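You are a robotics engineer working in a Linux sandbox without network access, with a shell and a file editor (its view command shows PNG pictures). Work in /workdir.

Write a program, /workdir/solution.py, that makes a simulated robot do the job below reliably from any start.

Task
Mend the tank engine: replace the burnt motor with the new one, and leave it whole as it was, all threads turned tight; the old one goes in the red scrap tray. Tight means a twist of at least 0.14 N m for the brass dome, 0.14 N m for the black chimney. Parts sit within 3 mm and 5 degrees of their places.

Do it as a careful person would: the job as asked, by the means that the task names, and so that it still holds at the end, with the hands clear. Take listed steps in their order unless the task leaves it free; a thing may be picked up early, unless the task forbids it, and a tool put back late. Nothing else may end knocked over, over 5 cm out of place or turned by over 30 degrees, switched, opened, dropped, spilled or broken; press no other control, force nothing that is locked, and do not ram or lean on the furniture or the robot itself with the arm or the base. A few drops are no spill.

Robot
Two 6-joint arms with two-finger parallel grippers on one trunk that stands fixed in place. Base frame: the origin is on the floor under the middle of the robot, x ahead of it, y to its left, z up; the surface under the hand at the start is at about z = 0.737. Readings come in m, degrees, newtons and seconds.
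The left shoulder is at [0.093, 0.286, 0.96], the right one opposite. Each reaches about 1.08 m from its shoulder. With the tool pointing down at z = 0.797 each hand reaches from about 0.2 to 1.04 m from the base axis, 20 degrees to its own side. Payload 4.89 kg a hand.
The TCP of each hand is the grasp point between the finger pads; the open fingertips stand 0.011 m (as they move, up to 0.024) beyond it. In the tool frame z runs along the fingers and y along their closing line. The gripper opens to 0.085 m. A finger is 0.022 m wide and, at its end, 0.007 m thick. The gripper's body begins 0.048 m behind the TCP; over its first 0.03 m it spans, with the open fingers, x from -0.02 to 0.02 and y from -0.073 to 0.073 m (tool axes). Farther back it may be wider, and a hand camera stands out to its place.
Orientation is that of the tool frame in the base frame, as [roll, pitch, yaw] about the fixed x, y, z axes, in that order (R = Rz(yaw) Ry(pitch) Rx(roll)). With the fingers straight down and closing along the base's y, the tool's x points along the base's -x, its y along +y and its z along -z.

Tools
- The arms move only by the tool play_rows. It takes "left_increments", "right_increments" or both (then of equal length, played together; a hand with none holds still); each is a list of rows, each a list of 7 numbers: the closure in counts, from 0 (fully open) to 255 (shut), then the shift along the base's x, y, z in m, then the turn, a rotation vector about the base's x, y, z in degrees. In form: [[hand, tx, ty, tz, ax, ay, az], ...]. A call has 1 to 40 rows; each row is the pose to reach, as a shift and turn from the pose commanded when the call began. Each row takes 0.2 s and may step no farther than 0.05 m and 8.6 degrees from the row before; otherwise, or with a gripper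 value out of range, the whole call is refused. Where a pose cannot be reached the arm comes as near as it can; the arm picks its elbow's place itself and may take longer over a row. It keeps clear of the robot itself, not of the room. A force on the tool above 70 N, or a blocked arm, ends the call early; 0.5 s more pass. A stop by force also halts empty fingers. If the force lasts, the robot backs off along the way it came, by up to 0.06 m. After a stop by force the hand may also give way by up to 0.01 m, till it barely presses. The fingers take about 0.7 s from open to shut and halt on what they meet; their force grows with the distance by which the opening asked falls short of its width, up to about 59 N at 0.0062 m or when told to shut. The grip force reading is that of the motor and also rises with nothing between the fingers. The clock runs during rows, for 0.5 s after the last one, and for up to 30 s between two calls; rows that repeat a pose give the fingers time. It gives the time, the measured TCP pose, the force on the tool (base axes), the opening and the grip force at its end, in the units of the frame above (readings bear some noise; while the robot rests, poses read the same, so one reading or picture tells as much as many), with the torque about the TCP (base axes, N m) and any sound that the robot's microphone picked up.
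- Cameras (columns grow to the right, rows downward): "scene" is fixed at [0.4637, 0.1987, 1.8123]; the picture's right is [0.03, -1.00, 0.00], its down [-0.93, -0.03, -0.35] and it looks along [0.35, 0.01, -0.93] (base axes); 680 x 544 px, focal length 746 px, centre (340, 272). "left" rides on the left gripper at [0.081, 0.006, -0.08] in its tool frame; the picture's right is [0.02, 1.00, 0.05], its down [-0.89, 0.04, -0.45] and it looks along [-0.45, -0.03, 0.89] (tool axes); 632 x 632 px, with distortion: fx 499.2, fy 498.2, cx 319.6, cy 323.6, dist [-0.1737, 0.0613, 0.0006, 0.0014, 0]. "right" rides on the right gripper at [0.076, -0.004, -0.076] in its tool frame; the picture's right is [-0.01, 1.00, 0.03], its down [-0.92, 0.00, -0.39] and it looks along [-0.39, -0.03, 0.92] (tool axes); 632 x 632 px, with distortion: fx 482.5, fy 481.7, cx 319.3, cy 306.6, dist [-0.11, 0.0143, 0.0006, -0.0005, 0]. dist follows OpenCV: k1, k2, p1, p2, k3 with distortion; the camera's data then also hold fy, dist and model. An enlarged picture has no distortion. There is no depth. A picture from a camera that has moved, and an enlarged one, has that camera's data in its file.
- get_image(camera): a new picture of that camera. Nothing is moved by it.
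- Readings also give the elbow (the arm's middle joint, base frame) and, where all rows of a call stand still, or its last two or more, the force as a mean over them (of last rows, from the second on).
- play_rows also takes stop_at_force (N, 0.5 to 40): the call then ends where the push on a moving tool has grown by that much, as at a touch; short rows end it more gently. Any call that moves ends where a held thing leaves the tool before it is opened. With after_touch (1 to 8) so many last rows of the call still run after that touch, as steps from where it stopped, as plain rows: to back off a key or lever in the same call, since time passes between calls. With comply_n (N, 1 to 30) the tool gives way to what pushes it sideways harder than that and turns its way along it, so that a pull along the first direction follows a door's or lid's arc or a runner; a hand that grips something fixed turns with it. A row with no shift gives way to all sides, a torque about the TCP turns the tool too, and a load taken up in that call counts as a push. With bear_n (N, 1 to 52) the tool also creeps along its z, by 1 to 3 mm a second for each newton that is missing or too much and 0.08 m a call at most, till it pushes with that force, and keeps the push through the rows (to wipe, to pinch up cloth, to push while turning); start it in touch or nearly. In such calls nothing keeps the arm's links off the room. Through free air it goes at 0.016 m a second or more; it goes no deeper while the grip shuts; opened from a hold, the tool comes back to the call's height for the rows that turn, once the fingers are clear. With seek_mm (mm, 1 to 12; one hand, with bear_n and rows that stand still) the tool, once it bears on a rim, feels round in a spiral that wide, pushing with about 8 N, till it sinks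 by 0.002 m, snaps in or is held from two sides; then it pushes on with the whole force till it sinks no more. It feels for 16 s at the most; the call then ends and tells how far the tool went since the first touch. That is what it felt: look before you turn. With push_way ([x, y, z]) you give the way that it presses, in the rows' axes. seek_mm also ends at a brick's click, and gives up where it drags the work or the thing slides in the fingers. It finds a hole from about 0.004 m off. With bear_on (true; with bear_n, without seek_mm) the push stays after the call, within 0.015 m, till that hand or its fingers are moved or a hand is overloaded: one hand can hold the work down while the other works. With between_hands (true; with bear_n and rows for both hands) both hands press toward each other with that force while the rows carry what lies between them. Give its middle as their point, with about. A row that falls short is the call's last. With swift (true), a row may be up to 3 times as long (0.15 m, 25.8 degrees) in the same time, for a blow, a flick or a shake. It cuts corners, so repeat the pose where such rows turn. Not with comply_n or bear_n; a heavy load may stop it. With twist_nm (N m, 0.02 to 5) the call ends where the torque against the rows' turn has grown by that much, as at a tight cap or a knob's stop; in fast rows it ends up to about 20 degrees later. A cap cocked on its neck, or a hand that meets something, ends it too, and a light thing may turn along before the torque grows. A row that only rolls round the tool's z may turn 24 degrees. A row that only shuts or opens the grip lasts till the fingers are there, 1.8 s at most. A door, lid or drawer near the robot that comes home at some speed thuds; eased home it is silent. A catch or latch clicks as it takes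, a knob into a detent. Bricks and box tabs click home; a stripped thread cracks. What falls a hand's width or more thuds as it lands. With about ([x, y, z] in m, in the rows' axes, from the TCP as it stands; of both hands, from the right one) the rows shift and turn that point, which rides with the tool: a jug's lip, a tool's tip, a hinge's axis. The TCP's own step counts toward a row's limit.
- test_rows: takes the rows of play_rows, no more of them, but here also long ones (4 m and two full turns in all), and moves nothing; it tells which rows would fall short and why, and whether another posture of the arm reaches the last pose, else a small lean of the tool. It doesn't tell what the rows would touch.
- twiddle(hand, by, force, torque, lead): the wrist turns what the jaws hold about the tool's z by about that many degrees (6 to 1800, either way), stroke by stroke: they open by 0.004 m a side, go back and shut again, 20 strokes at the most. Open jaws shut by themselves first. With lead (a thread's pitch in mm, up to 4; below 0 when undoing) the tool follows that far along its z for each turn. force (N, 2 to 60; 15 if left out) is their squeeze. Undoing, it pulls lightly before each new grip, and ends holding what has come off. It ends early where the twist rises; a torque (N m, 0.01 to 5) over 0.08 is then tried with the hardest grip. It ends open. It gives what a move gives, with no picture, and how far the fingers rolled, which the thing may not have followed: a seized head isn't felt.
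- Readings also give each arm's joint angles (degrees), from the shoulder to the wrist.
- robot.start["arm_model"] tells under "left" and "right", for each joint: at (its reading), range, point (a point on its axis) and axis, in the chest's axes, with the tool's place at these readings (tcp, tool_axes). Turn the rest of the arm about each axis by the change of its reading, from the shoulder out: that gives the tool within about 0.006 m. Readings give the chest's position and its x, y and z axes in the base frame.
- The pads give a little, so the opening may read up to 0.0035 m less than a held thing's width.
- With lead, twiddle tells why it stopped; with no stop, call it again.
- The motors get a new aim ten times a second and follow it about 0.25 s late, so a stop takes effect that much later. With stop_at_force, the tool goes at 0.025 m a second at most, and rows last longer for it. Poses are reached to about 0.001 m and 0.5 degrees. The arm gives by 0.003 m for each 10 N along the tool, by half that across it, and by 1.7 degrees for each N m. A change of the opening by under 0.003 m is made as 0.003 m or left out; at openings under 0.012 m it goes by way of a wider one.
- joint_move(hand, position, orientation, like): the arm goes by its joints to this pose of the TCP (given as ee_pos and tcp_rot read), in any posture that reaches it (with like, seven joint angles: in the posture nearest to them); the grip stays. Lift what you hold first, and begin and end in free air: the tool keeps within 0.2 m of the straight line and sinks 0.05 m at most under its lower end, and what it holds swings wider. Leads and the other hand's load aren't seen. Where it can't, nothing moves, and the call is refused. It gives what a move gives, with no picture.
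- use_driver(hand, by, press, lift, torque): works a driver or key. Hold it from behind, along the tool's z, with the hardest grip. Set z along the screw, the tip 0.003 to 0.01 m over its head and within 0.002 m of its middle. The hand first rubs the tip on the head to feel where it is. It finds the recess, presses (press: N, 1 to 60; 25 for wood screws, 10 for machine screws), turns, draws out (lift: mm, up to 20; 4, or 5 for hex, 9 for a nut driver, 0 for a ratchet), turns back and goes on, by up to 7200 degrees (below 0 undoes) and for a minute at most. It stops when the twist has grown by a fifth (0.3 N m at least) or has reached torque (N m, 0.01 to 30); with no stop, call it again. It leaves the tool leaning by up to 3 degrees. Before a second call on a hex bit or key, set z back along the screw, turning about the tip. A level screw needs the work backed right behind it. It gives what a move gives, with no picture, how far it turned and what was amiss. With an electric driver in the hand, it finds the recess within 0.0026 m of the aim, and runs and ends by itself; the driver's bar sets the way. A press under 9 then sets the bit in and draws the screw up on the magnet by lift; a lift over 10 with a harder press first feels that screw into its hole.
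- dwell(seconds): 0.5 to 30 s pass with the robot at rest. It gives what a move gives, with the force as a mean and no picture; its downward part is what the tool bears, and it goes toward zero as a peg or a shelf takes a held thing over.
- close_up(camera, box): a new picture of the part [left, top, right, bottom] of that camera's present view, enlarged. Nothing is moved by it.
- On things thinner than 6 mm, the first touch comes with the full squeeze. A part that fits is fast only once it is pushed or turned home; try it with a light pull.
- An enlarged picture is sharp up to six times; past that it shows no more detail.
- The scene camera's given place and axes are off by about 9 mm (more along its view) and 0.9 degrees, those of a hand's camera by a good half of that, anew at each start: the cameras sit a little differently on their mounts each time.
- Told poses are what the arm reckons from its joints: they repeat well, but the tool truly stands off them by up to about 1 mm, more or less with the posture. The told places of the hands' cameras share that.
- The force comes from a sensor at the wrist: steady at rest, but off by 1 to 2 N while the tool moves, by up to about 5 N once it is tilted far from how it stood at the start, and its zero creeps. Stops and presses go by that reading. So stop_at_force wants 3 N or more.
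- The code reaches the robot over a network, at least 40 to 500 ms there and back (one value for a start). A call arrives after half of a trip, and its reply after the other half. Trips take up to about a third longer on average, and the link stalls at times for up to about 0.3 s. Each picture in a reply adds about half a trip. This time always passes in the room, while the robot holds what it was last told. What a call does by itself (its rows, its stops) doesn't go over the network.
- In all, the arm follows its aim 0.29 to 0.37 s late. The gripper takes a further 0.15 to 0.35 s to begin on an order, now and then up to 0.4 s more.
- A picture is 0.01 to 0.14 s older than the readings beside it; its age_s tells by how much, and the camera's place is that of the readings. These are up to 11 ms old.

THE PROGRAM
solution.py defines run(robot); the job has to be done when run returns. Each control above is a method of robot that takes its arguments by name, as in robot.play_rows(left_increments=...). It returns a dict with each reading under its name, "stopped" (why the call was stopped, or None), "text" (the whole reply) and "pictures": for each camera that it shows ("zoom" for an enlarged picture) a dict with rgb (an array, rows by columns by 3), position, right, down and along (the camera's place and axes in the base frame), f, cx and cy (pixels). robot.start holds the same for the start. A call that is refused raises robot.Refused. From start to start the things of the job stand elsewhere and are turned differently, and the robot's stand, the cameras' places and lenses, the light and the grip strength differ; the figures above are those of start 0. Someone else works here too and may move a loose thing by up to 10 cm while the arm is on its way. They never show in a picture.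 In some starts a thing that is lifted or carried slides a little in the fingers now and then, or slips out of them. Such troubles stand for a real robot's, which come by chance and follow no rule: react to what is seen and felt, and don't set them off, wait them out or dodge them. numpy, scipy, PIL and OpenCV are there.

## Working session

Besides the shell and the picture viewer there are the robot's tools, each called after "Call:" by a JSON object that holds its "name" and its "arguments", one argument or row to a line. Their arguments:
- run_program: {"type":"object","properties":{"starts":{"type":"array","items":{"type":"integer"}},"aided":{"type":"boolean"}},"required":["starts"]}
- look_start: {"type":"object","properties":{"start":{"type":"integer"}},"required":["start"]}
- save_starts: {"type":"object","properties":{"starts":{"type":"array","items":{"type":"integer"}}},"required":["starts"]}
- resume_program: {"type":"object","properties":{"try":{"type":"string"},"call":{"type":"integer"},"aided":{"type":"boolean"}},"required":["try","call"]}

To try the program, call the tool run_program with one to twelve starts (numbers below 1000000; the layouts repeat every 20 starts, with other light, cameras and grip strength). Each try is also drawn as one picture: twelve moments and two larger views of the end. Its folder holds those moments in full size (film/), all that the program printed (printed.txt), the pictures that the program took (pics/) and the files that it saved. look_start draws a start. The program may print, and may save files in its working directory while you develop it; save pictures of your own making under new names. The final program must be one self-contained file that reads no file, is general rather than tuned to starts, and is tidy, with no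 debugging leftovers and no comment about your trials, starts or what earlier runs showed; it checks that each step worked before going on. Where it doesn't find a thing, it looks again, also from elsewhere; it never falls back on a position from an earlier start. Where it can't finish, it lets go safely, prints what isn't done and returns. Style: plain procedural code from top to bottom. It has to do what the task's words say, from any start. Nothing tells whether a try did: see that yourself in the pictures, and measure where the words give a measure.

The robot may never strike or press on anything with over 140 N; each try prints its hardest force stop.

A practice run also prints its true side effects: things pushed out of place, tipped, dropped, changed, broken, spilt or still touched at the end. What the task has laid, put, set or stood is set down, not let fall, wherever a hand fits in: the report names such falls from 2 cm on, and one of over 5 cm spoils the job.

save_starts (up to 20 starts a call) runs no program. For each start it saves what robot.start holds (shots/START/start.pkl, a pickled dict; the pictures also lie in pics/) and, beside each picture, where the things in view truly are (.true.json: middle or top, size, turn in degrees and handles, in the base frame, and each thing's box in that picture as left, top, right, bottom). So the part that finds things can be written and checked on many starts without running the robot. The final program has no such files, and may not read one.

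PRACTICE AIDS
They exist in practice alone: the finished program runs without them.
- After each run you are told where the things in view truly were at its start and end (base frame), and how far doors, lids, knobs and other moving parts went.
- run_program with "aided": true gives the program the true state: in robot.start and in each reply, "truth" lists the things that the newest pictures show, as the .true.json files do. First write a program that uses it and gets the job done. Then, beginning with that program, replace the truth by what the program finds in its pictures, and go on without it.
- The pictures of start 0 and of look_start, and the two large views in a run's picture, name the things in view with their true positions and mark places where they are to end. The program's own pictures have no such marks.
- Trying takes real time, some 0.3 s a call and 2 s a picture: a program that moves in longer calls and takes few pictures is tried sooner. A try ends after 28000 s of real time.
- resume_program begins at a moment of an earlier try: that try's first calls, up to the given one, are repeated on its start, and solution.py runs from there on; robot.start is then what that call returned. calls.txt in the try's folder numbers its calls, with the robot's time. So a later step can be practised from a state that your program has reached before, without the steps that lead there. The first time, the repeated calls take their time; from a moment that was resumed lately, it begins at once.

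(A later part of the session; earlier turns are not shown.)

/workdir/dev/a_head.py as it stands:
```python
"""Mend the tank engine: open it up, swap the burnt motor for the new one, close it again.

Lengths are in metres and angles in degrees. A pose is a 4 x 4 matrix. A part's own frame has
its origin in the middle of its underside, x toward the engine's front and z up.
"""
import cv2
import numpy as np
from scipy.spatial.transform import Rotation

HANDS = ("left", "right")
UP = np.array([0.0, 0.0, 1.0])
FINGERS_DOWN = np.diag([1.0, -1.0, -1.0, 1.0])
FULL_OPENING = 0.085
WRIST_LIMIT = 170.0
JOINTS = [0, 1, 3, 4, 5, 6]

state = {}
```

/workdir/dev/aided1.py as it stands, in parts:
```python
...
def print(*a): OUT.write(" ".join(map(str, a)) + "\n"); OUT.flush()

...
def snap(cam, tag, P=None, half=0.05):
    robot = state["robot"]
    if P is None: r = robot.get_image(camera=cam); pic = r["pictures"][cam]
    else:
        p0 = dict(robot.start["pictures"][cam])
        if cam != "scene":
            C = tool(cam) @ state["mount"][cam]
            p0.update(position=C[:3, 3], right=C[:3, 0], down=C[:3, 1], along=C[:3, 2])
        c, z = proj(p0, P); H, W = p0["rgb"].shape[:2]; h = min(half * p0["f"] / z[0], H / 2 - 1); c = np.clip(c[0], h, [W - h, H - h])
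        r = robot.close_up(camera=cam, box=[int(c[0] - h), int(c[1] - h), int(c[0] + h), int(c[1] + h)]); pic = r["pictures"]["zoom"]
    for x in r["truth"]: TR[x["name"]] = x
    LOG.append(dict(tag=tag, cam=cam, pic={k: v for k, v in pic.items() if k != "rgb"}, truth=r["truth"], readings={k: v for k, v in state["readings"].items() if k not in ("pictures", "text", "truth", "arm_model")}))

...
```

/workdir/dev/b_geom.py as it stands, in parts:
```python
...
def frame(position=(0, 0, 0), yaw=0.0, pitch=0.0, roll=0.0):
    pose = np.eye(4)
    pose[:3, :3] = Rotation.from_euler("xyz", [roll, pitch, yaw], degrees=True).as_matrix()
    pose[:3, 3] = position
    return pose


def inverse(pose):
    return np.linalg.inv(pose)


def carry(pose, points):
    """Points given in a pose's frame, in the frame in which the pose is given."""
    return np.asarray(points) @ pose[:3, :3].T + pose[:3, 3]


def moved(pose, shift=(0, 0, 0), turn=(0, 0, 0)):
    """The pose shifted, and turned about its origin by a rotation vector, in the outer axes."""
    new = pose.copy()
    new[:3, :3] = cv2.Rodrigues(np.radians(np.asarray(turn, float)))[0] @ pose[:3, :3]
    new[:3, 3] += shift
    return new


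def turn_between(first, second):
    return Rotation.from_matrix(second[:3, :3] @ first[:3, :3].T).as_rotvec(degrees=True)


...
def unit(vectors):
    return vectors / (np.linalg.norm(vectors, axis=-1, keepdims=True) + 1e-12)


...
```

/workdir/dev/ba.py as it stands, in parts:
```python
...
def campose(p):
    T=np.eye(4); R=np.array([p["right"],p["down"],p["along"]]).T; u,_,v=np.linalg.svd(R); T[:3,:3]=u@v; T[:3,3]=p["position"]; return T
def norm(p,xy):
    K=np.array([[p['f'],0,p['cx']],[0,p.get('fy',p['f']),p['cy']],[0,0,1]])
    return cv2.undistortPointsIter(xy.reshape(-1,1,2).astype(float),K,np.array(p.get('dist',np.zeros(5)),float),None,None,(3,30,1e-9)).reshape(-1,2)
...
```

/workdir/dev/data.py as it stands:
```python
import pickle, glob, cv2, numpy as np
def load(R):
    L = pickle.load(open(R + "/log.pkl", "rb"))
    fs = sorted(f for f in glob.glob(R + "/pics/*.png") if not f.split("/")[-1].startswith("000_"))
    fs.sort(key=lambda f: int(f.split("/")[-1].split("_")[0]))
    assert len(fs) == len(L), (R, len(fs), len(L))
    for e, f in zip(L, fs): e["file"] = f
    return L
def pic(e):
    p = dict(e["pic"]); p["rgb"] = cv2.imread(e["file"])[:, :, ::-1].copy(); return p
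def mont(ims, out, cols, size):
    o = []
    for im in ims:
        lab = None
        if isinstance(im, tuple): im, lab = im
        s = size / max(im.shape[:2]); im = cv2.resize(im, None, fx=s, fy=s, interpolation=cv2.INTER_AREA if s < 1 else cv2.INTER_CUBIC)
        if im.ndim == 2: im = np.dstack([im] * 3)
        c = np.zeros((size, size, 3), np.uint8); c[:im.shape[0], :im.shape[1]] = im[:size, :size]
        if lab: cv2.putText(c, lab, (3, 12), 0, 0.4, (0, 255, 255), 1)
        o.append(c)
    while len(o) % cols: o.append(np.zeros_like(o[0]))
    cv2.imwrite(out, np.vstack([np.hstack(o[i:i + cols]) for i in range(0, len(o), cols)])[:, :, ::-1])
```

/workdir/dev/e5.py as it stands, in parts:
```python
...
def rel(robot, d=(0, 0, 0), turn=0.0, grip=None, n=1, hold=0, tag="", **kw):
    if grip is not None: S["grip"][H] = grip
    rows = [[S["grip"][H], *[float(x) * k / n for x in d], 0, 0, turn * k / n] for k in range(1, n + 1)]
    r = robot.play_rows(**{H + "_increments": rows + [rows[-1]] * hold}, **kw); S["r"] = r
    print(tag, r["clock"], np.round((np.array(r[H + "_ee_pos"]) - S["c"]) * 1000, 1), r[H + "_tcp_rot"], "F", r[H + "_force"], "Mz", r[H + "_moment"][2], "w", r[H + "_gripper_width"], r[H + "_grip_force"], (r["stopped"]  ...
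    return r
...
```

```bash
cd /workdir; cat > dev/d_shape.py <<'EOF'


# ---------------------------------------------------------------- shapes (in mm)

def shape(solids=(), lines=(), paint=()):
    """A model made of convex solids, of lines drawn on them, and of (colour, points) samples."""
    pieces = [np.array(piece, float) for piece in [*solids, *lines]]
    ends = np.cumsum([len(piece) for piece in pieces])
    spans = [np.arange(end - len(piece), end) for piece, end in zip(pieces, ends)]
    faces = [np.unique(ConvexHull(solid).equations.round(4), axis=0) for solid in solids]
    return {"points": np.vstack(pieces), "solids": spans[:len(solids)], "faces": faces,
            "lines": spans[len(solids):], "paint": [(c, np.array(p, float)) for c, p in paint]}


def assembly(*members):
    """One model out of (model, pose) pairs."""
    solids, lines, paint = [], [], []
    for model, pose in members:
        points = carry(pose, model["points"])
        solids += [points[span] for span in model["solids"]]
        lines += [points[span] for span in model["lines"]]
        paint += [(colour, carry(pose, spots)) for colour, spots in model["paint"]]
    return shape(solids, lines, paint)


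def grid(xs, ys, zs):
    return np.array([(x, y, z) for x in xs for y in ys for z in zs], float)


def ring(radius, z, x=0.0, count=32):
    angles = np.linspace(0, 2 * np.pi, count + 1)
    return np.c_[x + radius * np.cos(angles), radius * np.sin(angles), np.full(count + 1, z)]


def turned(profile, x=0.0, count=32):
    """A solid of revolution from (radius, z) pairs."""
    return np.vstack([ring(radius, z, x, count)[:-1] for radius, z in profile])


def across(section, *xs):
    """A section, given as (y, z) pairs, at each of these x."""
    return np.array([(x, y, z) for x in xs for y, z in section], float)


def rectangle(x0, x1, half, z):
    return [(x0, -half, z), (x1, -half, z), (x1, half, z), (x0, half, z), (x0, -half, z)]


def rounded(width, height, radius):
    """The closed outline of a rectangle with round corners that stands on z = 0."""
    outline = []
    for quarter, (sy, sz) in enumerate([(1, 1), (-1, 1), (-1, -1), (1, -1)]):
        for angle in np.radians(90 * quarter + np.linspace(0, 90, 6)):
            outline.append((sy * (width / 2 - radius) + radius * np.cos(angle),
                            height / 2 + sz * (height / 2 - radius) + radius * np.sin(angle)))
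    return outline + outline[:1]
EOF
cat > dev/f_fit.py <<'EOF'


# ---------------------------------------------------------------- fitting models to pictures

def pixels(view, points):
    """Where points, given in the camera's frame, show in a view."""
    depth = np.maximum(points[:, 2], 1e-3)
    x, y = points[:, 0] / depth, points[:, 1] / depth
    k1, k2, p1, p2, k3 = view["dist"]
    r2 = np.minimum(x * x + y * y, 1.2)
    gain = 1 + r2 * (k1 + r2 * (k2 + r2 * k3))
    x, y = (x * gain + 2 * p1 * x * y + p2 * (r2 + 2 * x * x),
            y * gain + 2 * p2 * x * y + p1 * (r2 + 2 * y * y))
    return np.c_[view["cx"] + view["f"] * x, view["cy"] + view["fy"] * y] - 0.5


def in_picture(view, spots, margin=2):
    height, width = view["rgb"].shape[:2]
    return np.all((spots >= margin) & (spots < [width - 1 - margin, height - 1 - margin]), axis=1)


def hidden(points, model, placing):
    """Which points (camera frame) lie behind a model that is placed so in the camera's frame."""
    back = inverse(placing)
    ends, eye = carry(back, points), back[:3, 3]
    covered = np.zeros(len(points), bool)
    for faces in model["faces"]:
        at_eye = faces[:, :3] @ eye + faces[:, 3] + 0.12
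        rate = (ends - eye) @ faces[:, :3].T + 1e-9
        cut = -at_eye / rate
        enters, leaves = np.where(rate < 0, cut, 0).max(1), np.where(rate > 0, cut, 1).min(1)
        covered |= enters < np.minimum(leaves, 1)
    return covered


def edge_samples(view, model, placing, spacing, screens=()):
    """Points on the model's visible edges: their segments, their shares of them, their normals."""
    corners = carry(placing, model["points"])
    flat = (corners[:, :2] / np.maximum(corners[:, 2:], 1e-3) * view["f"]).astype(np.float32)
    chains = [span[cv2.convexHull(flat[span], returnPoints=False)[:, 0]] for span in model["solids"]]
    chains = [np.r_[chain, chain[0]] for chain in chains] + model["lines"]
    pairs = np.vstack([np.c_[chain[:-1], chain[1:]] for chain in chains])
    spans = np.linalg.norm(flat[pairs[:, 1]] - flat[pairs[:, 0]], axis=1) + 1e-6
    spans[corners[pairs, 2].min(1) < 0.02] = 1e-6
    walked = np.cumsum(spans, dtype=float)
    stops = np.arange(spacing / 2, walked[-1], max(spacing, walked[-1] / 2500))
    index = np.searchsorted(walked, stops)
    pairs, shares = pairs[index], (1 - (walked[index] - stops) / spans[index])[:, None]
    first, last = corners[pairs[:, 0]], corners[pairs[:, 1]]
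    points = first + shares * (last - first)
    spots = pixels(view, points)
    tangents = unit(pixels(view, points + 1e-4 * unit(last - first)) - spots)
    seen = in_picture(view, spots)
    for screen, where in [(model, placing), *screens]:
        seen[seen] = ~hidden(points[seen], screen, where)
    return pairs[seen], shares[seen], tangents[seen] @ [[0, 1], [-1, 0]]


def on_edges(model, pairs, shares):
    return model["points"][pairs[:, 0]] * (1 - shares) + model["points"][pairs[:, 1]] * shares


def edges_across(view, spots, normals, reach):
    """The clearest colour steps within reach pixels along each normal: offsets and clearness."""
    steps = np.arange(-reach - 2, reach + 3)
    lines = spots[:, None] + steps[None, :, None] * normals[:, None]
    tangents = (normals @ [[0, 1], [-1, 0]])[:, None]
    profile = np.mean([cv2.remap(view["smooth"], (lines + k * tangents).astype(np.float32), None,
                                 cv2.INTER_LINEAR, borderMode=cv2.BORDER_REPLICATE)
                       for k in (-3, -1.5, 0, 1.5, 3)], axis=0)
    slope = np.linalg.norm(profile[:, 2:] - profile[:, :-2], axis=2)
    before, here, after = slope[:, :-2], slope[:, 1:-1], slope[:, 2:]
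    peaks = np.where((here >= before) & (here > after), here, 0)
    fine = steps[2:-2] + np.clip((after - before) / (4 * here - 2 * (before + after) + 1e-6), -0.5, 0.5)
    best = np.argsort(-peaks, axis=1)[:, :5]
    strength = np.maximum(np.take_along_axis(peaks, best, 1) - 3.0, 0)
    return np.take_along_axis(fine, best, 1), strength / (strength + 12.0)


def fit(items, slack, reach):
    """Find the numbers for which models match the edges in their views best.

    An item is (view, model, placing, screens): placing turns the numbers into the model's place in
    the camera's frame, and screens are placed models that may cover it. The numbers start at zero
    and are expected within slack of it; edges are sought reach metres wide at first.
    Gives the numbers and, for each item, the share of its edges that was found.
    """
    slack = np.array(slack, float)
    numbers, shares = np.zeros(len(slack)), [0.0] * len(items)
    for width in [w for w in (reach, reach, reach / 2, reach / 4) if w > 0.0012] + [0.0012, 0.0007]:
        rates, offsets, clearness, blurs, owners = [], [], [], [], []
        for k, (view, model, placing, screens) in enumerate(items):
            pairs, along, normals = edge_samples(view, model, placing(numbers), 5, screens)
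            if len(pairs) < 12:
                continue
            points = on_edges(model, pairs, along)
            seen = carry(placing(numbers), points)
            spots, pixel = pixels(view, seen), np.median(seen[:, 2]) / view["f"]
            wide = max(3, int(np.ceil(width / pixel)))
            found, clear = edges_across(view, spots, normals, wide)
            rates.append(np.array([((pixels(view, carry(placing(numbers + d), points)) - spots)
                                    * normals).sum(1) * 100 for d in np.diag(slack) / 100]).T)
            offsets.append(found)
            clearness.append(clear)
            blurs.append(np.tile([wide / 2, max(wide / 6, 0.6)], (len(pairs), 1)))
            owners.append(np.full(len(pairs), k))
        if not rates:
            break
        rates, offsets, clearness, blurs = map(np.vstack, (rates, offsets, clearness, blurs))
        change = np.zeros(len(slack))
        for share in np.linspace(0, 1, 8):
            blur = blurs[:, :1] ** (1 - share) * blurs[:, 1:] ** share
            miss = (offsets - (rates @ change)[:, None]) / blur
            weights = clearness ** 2 * np.exp(-miss ** 2 / 2)
            weights /= (weights.sum(1, keepdims=True) + 0.15) * blur ** 2 * 10
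            change = np.linalg.solve(rates.T @ (rates * weights.sum(1)[:, None]) + np.eye(len(slack)),
                                     rates.T @ (weights * offsets).sum(1) - numbers / slack)
        numbers = numbers + change * slack
        met = np.where(np.abs(miss) < 2, np.minimum(clearness / 0.3, 1), 0).max(1)
        owners = np.concatenate(owners)
        shares = [met[owners == k].sum() / max(1, np.sum(owners == k)) for k in range(len(items))]
    return numbers, shares
EOF
sed -i 's/^from scipy.spatial.transform/from scipy.spatial import ConvexHull\nfrom scipy.spatial.transform/' dev/a_head.py
cat > dev/pm.py <<'EOF'
# parametric models for the offline measuring
import sys; sys.path.insert(0,'dev')
from data import *
for _f in ('a_head','b_geom','d_shape','f_fit'): exec(open('dev/%s.py'%_f).read())
from types import SimpleNamespace as NS
np.set_printoptions(suppress=True,linewidth=160)
P0=dict(fx0=-11,fx1=11,fin=0,fth=7,fz0=24.3,fz1=0,fz2=-6,fz3=-7.3,fy=0,flean=0,
 stud=42,dr0=13,dz0=1.5,dr1=11.5,dz1=4,dr2=11.5,dz2=15,dr3=8,dz3=21,dr4=3,dz4=23,
 cr0=12.2,cz0=2,cr1=8,cz1=6,cr2=8,cz2=28,cr3=10.8,cz3=31,cr4=10.8,cz4=33,cr5=10,cz5=35,cr6=6.3,
 bx0=-83.5,bx1=60,bxg=22,bw=25,bh=52,bs=30,bt=8.5,bh_r=3.25,nz=52.2,
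 kx0=-139,kx1=72,kw=33,cabx=-86,cabw=31,cabz=62,roofx=-82,roofw=35.5,roofz=64,rooft=72,
 pr=4.5,pz=20,sr=2,sz=61.5,st=1.2,
 ux0=-21,ux1=21,uw=14,ut=2.4,uz=6,ul=8,
 al=53.5,aw=10.75,ah=11.5,ar=3.25,
 ml=19,mw=25,mh=20,mr=5,mc=12,mp0=-23,mp1=-31,mpr=4)
import os,json
if os.path.exists('dev/P.json'): P0.update(json.load(open('dev/P.json')))
def fingers(p,w):
    t=w/85; z=p.fz0+p.fz1*t+p.fz2*t*t+p.fz3*t**3
    so=[];li=[]
    for s in(1,-1):
        y0=s*(w/2+p.fin)+p.fy; y1=y0+s*p.fth; l=s*p.flean
        li+=[[(p.fx0,y0+l,z-36),(p.fx0,y0,z),(p.fx1,y0,z),(p.fx1,y0+l,z-36)],[(p.fx1,y0,z),(p.fx1,y1,z),(p.fx1,y1+l,z-36)]]
    return shape([],li)
def finger_screen(w):
    t=w/85; z=24.3-6*t*t-7.3*t**3
    so=[]
    for s in(1,-1):
        so+=[grid((-12,12),(s*(w/2-0.3),s*(w/2+8)),(z+1,z-60)),np.vstack([grid((-9,9),(s*(w/2+6),s*(w/2+14)),[z-4]),grid((-14,14),(s*(w/2+6),s*(w/2+24)),[z-36])]),grid((-20,20),(s*(w/2-4),s*(w/2+40)),(z-35,z-70))]
    return shape(so)
def dome(p): return shape([turned([(p.dr0,0),(p.dr0,p.dz0),(p.dr1,p.dz1)]),turned([(p.dr1,p.dz1-1),(p.dr2,p.dz2),(p.dr3,p.dz3),(p.dr4,p.dz4)])])
def chimney(p): return shape([turned([(p.cr0,0),(p.cr0,p.cz0),(p.cr1,p.cz1)]),turned([(p.cr1,1),(p.cr2,p.cz2+2)]),turned([(p.cr2,p.cz2),(p.cr3,p.cz3),(p.cr4,p.cz4),(p.cr5,p.cz5)])],[ring(p.cr6,p.cz5)])
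def bsec(p):
    h=[(p.bw,0)]+[(p.bt+(p.bw-p.bt)*np.cos(a),p.bs+(p.bh-p.bs)*np.sin(a)) for a in np.radians(np.linspace(0,90,8))]
    return h+[(-y,z) for y,z in h[::-1]]
def boiler(p): return shape([across(bsec(p),p.bx0,p.bx1)],[across(bsec(p),p.bxg),ring(p.bh_r,p.bh,p.stud,16),ring(p.bh_r,p.bh,-p.stud,16)])
def chassis(p):
    so=[grid((p.kx0,p.kx1),(-p.kw,p.kw),(-3,0)),grid((p.kx0,p.cabx),(-p.cabw,p.cabw),(-1,p.cabz)),
        across([(p.roofw*t,p.rooft-(p.rooft-p.roofz)*t*t) for t in np.linspace(-1,1,9)],p.kx0-3,p.roofx)]
    li=[]
    for x in(-p.stud,p.stud):
        so+=[turned([(p.pr,-1),(p.pr,p.pz)],x,16),turned([(p.sr,10),(p.sr,p.sz-1),(p.st,p.sz)],x,16)]
    for x,s in((p.ux0,-1),(p.ux1,1)):
        o=x+s*p.ut; e=x-s*p.ul; a=p.uw; b=p.uw+p.ut
        li+=[[(q,r,p.uz) for q,r in[(o,b),(o,-b),(e,-b),(e,-a),(x,-a),(x,a),(e,a),(e,b),(o,b)]]]
    return shape(so,li)
def bar(p): return shape([grid((-p.al,p.al),(-p.aw,p.aw),(0,p.ah))],[ring(p.ar,p.ah,p.stud,16),ring(p.ar,p.ah,-p.stud,16),rectangle(-p.al,p.al,p.aw,p.ah)])
def motor(p):
    sec=rounded(p.mw,p.mh,p.mr); pin=[(y,z+p.mh/2) for y,z,_ in ring(p.mpr,0,0,12)]
    return shape([across(sec,-p.ml,p.ml),across(pin,p.mp0,p.mp1)],[across(sec,p.mc),across(sec,p.ml),across(sec,-p.ml)])
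def engine(p): return assembly((chassis(p),np.eye(4)),(boiler(p),np.eye(4)),(dome(p),frame([-p.stud,0,p.nz])),(chimney(p),frame([p.stud,0,p.nz])))
def campose(p):
    T=np.eye(4); R=np.array([p["right"],p["down"],p["along"]]).T; u,_,v=np.linalg.svd(R); T[:3,:3]=u@v; T[:3,3]=p["position"]; return T
def toolof(r,h): 
    a,b,c=r[h+'_tcp_rot']; return frame(r[h+'_ee_pos'],c,b,a)
def mkview(e):
    p=pic(e); v=dict(rgb=p['rgb'],f=p['f'],fy=p.get('fy',p['f']),cx=p['cx'],cy=p['cy'],dist=p.get('dist',np.zeros(5)),told=campose(p),tag=e['tag'],cam=e['cam'])
    v['smooth']=cv2.GaussianBlur(p['rgb'].astype(np.float32),(0,0),0.8); v['truth']={x['name']:x for x in e['truth']}
    if e['cam']!='scene': v['w']=e['readings'][e['cam']+'_gripper_width']*1000; v['tool']=toolof(e['readings'],e['cam'])
    return v
def SC(s): return np.diag([s/1000,s/1000,s/1000,1])
def draw(view,items,up=1,im=None,sp=4):
    if im is None: im=cv2.resize(view['rgb'],None,fx=up,fy=up,interpolation=cv2.INTER_CUBIC)
    for model,T,scr in items:
        pr,sh,n=edge_samples(view,model,T,sp,scr)
        for q in (pixels(view,carry(T,on_edges(model,pr,sh)))+0.5)*up-0.5: cv2.circle(im,(int(q[0]*16),int(q[1]*16)),12,(0,255,255),-1,cv2.LINE_AA,4)
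    return im
EOF
python3 - <<'EOF'
exec(open('dev/pm.py').read())
R='runs/010_start19'; L=load(R); x=pickle.load(open('tmp/ba.pkl','rb'))[R]; D=moved(np.eye(4),x[:3]/1000,x[3:])
p=NS(**P0); ims=[]
for i in (2,3):
    v=mkview(L[i]); C=v['told']@D; t=v['truth']['saddle tank boiler']; s=0.144/0.15
    E=frame([*t['centre'][:2],t['foot_top_z'][0]],t['yaw'])@frame([0.0085*s,0,0])
    F=inverse(C)@v['tool']@SC(1)
    ims.append(draw(v,[(engine(p),inverse(C)@E@SC(s),[(finger_screen(v['w']),F)]),(fingers(p,v['w']),F,[])],1.5))
mont(ims,'tmp/a.png',2,948)
M=[inverse(toolof(e['readings'],'left'))@campose(e['pic']) for e in L if e['cam']=='left']
d=np.array([np.r_[(m[:3,3]-M[0][:3,3])*1000,turn_between(M[0],m)] for m in M]); print(d.std(0).round(2),np.abs(d-np.median(d,0)).max(0).round(2))
EOF
```

```text
[0.15 0.17 0.28 0.04 0.03 0.03] [0.37 0.57 0.7  0.13 0.09 0.06]
```

View /workdir/tmp/a.png

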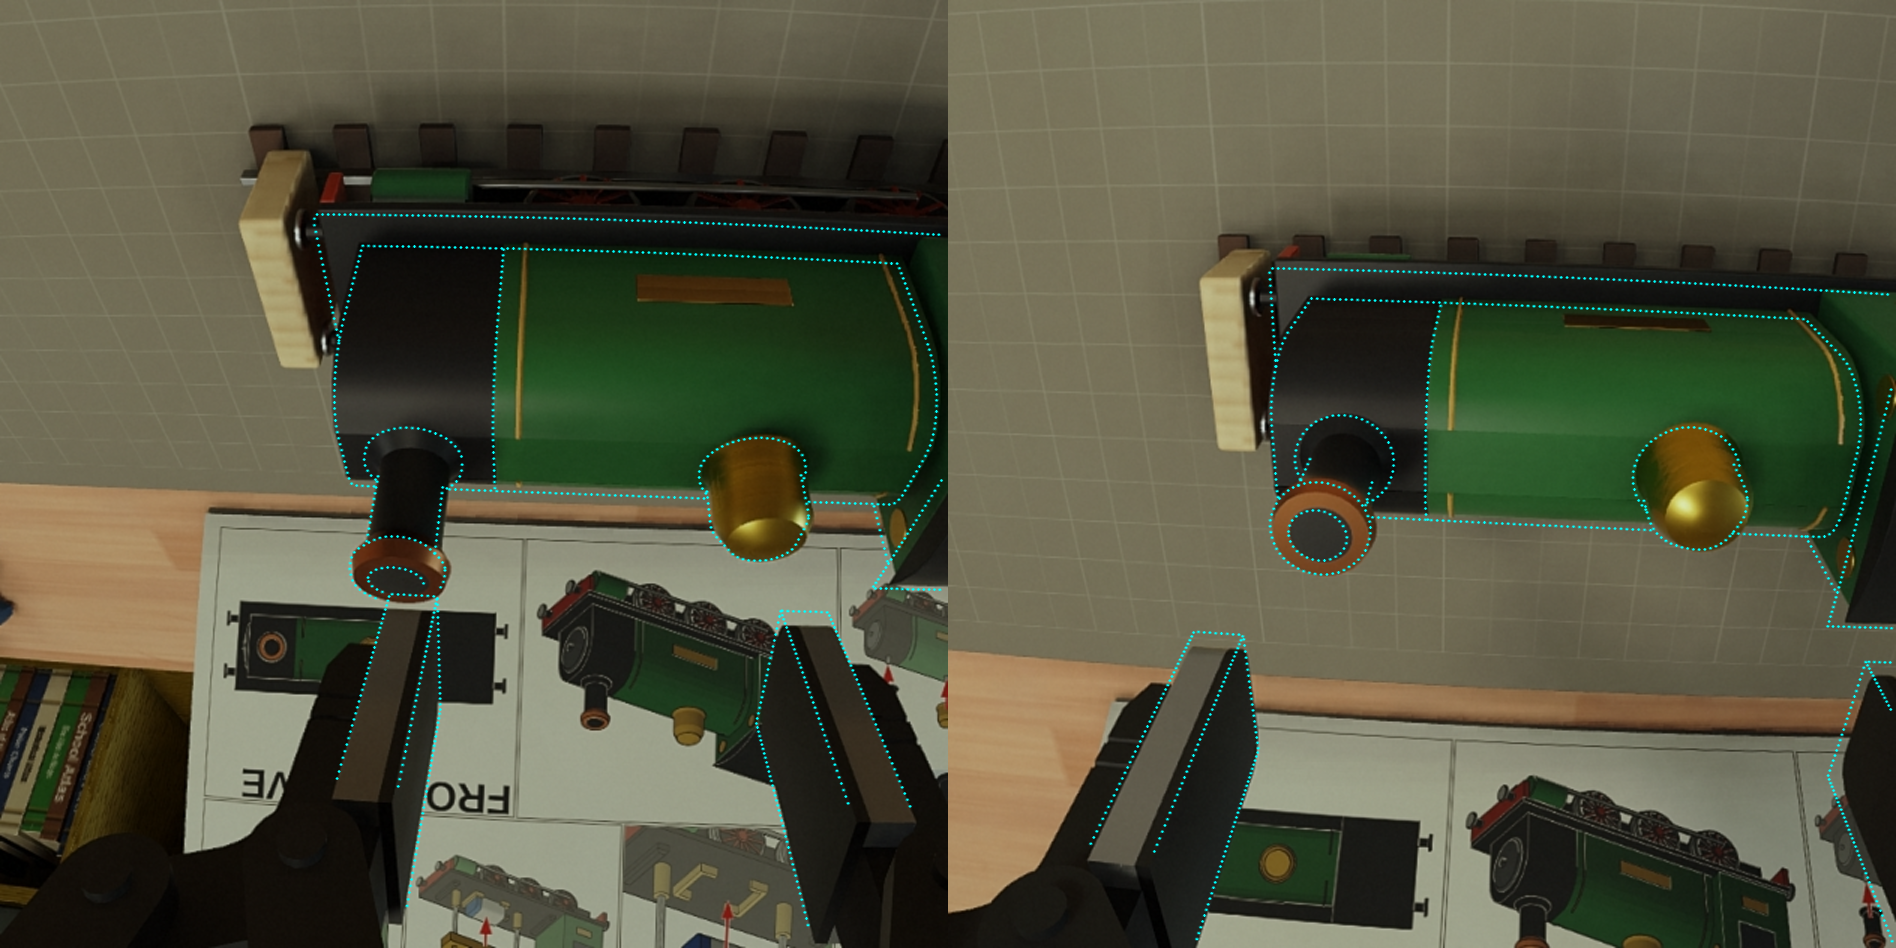

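```bash
cd /workdir && ls dev runs | head -80 && cat dev/a_head.py dev/b_geom.py dev/c_arm.py
```

```text
dev:
a_head.py
aided1.py
b_geom.py
ba.py
base.py
c_arm.py
d_shape.py
data.py
e1.py
e2.py
e3.py
e4.py
e5.py
f_fit.py
mont.py
pm.py
summ1.py

runs:
002_start0
003_start0
004_start0
005_start0
006_start0
007_start0
009_start1
009_start13
009_start7
009_start8
010_start10
010_start11
010_start15
010_start16
010_start17
010_start19
010_start2
010_start3
010_start4
010_start5
010_start6
010_start9
"""Mend the tank engine: open it up, swap the burnt motor for the new one, close it again.

Lengths are in metres and angles in degrees. A pose is a 4 x 4 matrix. A part's own frame has
its origin in the middle of its underside, x toward the engine's front and z up.
"""
import cv2
import numpy as np
from scipy.spatial import ConvexHull
from scipy.spatial.transform import Rotation

HANDS = ("left", "right")
UP = np.array([0.0, 0.0, 1.0])
FINGERS_DOWN = np.diag([1.0, -1.0, -1.0, 1.0])
FULL_OPENING = 0.085
WRIST_LIMIT = 170.0
JOINTS = [0, 1, 3, 4, 5, 6]

state = {}


# ---------------------------------------------------------------- poses

def frame(position=(0, 0, 0), yaw=0.0, pitch=0.0, roll=0.0):
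    pose = np.eye(4)
    pose[:3, :3] = Rotation.from_euler("xyz", [roll, pitch, yaw], degrees=True).as_matrix()
    pose[:3, 3] = position
    return pose


def inverse(pose):
    return np.linalg.inv(pose)


def carry(pose, points):
    """Points given in a pose's frame, in the frame in which the pose is given."""
    return np.asarray(points) @ pose[:3, :3].T + pose[:3, 3]


def moved(pose, shift=(0, 0, 0), turn=(0, 0, 0)):
    """The pose shifted, and turned about its origin by a rotation vector, in the outer axes."""
    new = pose.copy()
    new[:3, :3] = cv2.Rodrigues(np.radians(np.asarray(turn, float)))[0] @ pose[:3, :3]
    new[:3, 3] += shift
    return new


def turn_between(first, second):
    return Rotation.from_matrix(second[:3, :3] @ first[:3, :3].T).as_rotvec(degrees=True)


def length(vector):
    return float(np.linalg.norm(vector))


def unit(vectors):
    return vectors / (np.linalg.norm(vectors, axis=-1, keepdims=True) + 1e-12)


def heading(pose):
    return float(np.degrees(np.arctan2(pose[1, 0], pose[0, 0])))


def angle_between(first, second):
    return float(np.degrees(np.arccos(np.clip(unit(first) @ unit(second), -1, 1))))


def hand_down(position, yaw):
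    """A tool pose with the fingers straight down and the camera on the side given by yaw."""
    return frame(position, yaw) @ FINGERS_DOWN


# ---------------------------------------------------------------- the arms

def reading(hand, name):
    return np.array(state["readings"][hand + "_" + name], float)


def tool(hand):
    roll, pitch, yaw = reading(hand, "tcp_rot")
    return frame(reading(hand, "ee_pos"), yaw, pitch, roll)


def other(hand):
    return HANDS[1 - HANDS.index(hand)]


def arm_pose(hand, joints):
    """The tool's pose at these joint angles, and how each joint moves it."""
    model = state["robot"].start["arm_model"][hand]
    chain = frame(state["readings"]["chest position"])
    axes, points = [], []
    for j in JOINTS:
        axis, point = np.array(model["axis"][j]), np.array(model["point"][j])
        axes.append(chain[:3, :3] @ axis)
        points.append(carry(chain, point))
        link = moved(np.eye(4), turn=axis * (joints[j] - model["at"][j]))
        link[:3, 3] = point - link[:3, :3] @ point
        chain = chain @ link
    tip = np.eye(4)
    tip[:3, :3], tip[:3, 3] = np.array(model["tool_axes"]).T, model["tcp"]
    pose = chain @ tip
    return pose, np.hstack([np.cross(axes, pose[:3, 3] - np.array(points)), axes]).T


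def joints_for(hand, pose, joints=None):
    """Joint angles that reach the pose, the wrist's roll unbounded; None if it is out of reach."""
    joints = np.array(state["robot"].start["arm_model"][hand]["at"] if joints is None else joints)
    roll = arm_pose(hand, joints)[0][:3, :2].T @ pose[:3, 0]
    spin = arm_pose(hand, joints)[1][3:, 5] @ arm_pose(hand, joints)[0][:3, 2]
    joints[6] += np.degrees(np.arctan2(roll[1], roll[0])) * np.sign(spin)
    for _ in range(30):
        now, rates = arm_pose(hand, joints)
        miss = np.r_[pose[:3, 3] - now[:3, 3], np.radians(turn_between(now, pose))]
        if length(miss) < 2e-4:
            return joints if 12 < joints[3] < 155 and 20 < joints[5] < 160 else None
        step = np.linalg.solve(rates.T @ rates + 1e-5 * np.eye(6), rates.T @ miss)
        joints[JOINTS] += np.degrees(step) * min(1.0, 0.4 / np.abs(step).max())
    return None


def can_reach(hand, *poses):
    for pose in poses:
        joints = joints_for(hand, pose)
        if joints is None or abs((joints[6] + 180) % 360 - 180) > WRIST_LIMIT + 2:
            return False
    return True


def wrist_room(hand):
    """How far the downward tool can still roll: (clockwise, anticlockwise), seen from above."""
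    joints = reading(hand, "joint angles")
    angle = joints[6] * np.sign(arm_pose(hand, joints)[1][5, 5])
    return WRIST_LIMIT + angle, WRIST_LIMIT - angle


def row(hand, shift=(0, 0, 0), turn=(0, 0, 0)):
    closure = 255 * (1 - np.clip(state["opening"][hand] / FULL_OPENING, 0, 1))
    return [int(round(closure)), *map(float, shift), *map(float, turn)]


def play(hand, rows, **limits):
    """Play rows with one hand; tell whether the call was stopped."""
    reply = state["robot"].play_rows(**{hand + "_increments": rows}, **limits)
    state["readings"] = reply
    return bool(reply["stopped"])


def set_jaws(hand, opening):
    state["opening"][hand] = opening
    play(hand, [row(hand)])
    return float(reading(hand, "gripper_width"))


def slide(hand, shift, pace=0.02, **limits):
    """Shift the tool in a straight line, by at most pace in a row."""
    count = int(np.clip(np.ceil(length(shift) / pace), 1, 40))
    return play(hand, [row(hand, np.asarray(shift) * (k + 1) / count) for k in range(count)], **limits)


def leg(hand, first, last, joints, pace):
    """Poses from first to last, rolling the way that the wrist allows, and the joints at the end."""
    joints = joints_for(hand, last, joints)
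    if joints is None:
        raise RuntimeError("a pose is out of the %s arm's reach" % hand)
    tilt = unit(np.cross(first[:3, 2], last[:3, 2])) * angle_between(first[:3, 2], last[:3, 2])
    roll = heading(inverse(moved(first, turn=tilt)) @ last)
    wraps = 360 * np.round(joints[6] / 360)
    joints[6] -= wraps
    roll -= wraps * np.sign(arm_pose(hand, joints)[1][3:, 5] @ last[:3, 2])
    shift = last[:3, 3] - first[:3, 3]
    count = int(np.ceil(max(1, length(shift) / pace, np.hypot(roll, length(tilt)) / 8.4)))
    shares = np.arange(1, count + 1) / count
    return [moved(first @ frame(yaw=roll * s), shift * s, tilt * s) for s in shares], joints


def glide(hand, *waypoints, pace=0.04):
    """Move the tool through free air along straight legs; tell whether it was stopped."""
    begin, joints = tool(hand), reading(hand, "joint angles")
    path = [begin]
    for waypoint in waypoints:
        poses, joints = leg(hand, path[-1], waypoint, joints, pace)
        path += poses
    for k in range(0, len(path) - 1, 40):
        rows = [row(hand, pose[:3, 3] - path[k][:3, 3], turn_between(path[k], pose))
                for pose in path[k + 1:k + 41]]
        if play(hand, rows):
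            return True
    return False


def settle(hand, pose):
    """Take out what is left of the way to a pose that has to be met exactly."""
    for _ in range(2):
        now = tool(hand)
        if length(pose[:3, 3] - now[:3, 3]) > 0.0003 or length(turn_between(now, pose)) > 0.35:
            glide(hand, pose, pace=0.02)


def aloft(hand, pose):
    """The pose raised to the height at which a load clears the engine, drawn in where need be."""
    pose = moved(pose, UP * max(0.0, state["safe height"] - pose[2, 3]))
    base = state["robot"].start["arm_model"][hand]["point"][0]
    inward = unit((base - pose[:3, 3]) * [1, 1, 0])
    for _ in range(15):
        if joints_for(hand, pose) is not None:
            break
        pose = moved(pose, 0.01 * inward)
    return pose


def rest_pose(hand):
    return hand_down([0.40, 0.50 if hand == "left" else -0.50, 1.05], 180)


def retire(hand):
    """Take a hand out of the way."""
    if length(tool(hand)[:3, 3] - rest_pose(hand)[:3, 3]) > 0.02:
        glide(hand, aloft(hand, tool(hand)), rest_pose(hand), pace=0.048)


def travel(hand, goal):
    """Go up, across and down to a pose in free air; tell whether the move was stopped."""
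    retire(other(hand))
    now = tool(hand)
    if length((goal - now)[:2, 3]) < 0.02 and length(turn_between(now, goal)) < 20:
        return glide(hand, goal)
    route = [now]
    for pose in (aloft(hand, now), aloft(hand, goal), goal):
        if np.abs(pose - route[-1]).max() > 1e-6:
            route.append(pose)
    return glide(hand, *route[1:])
```

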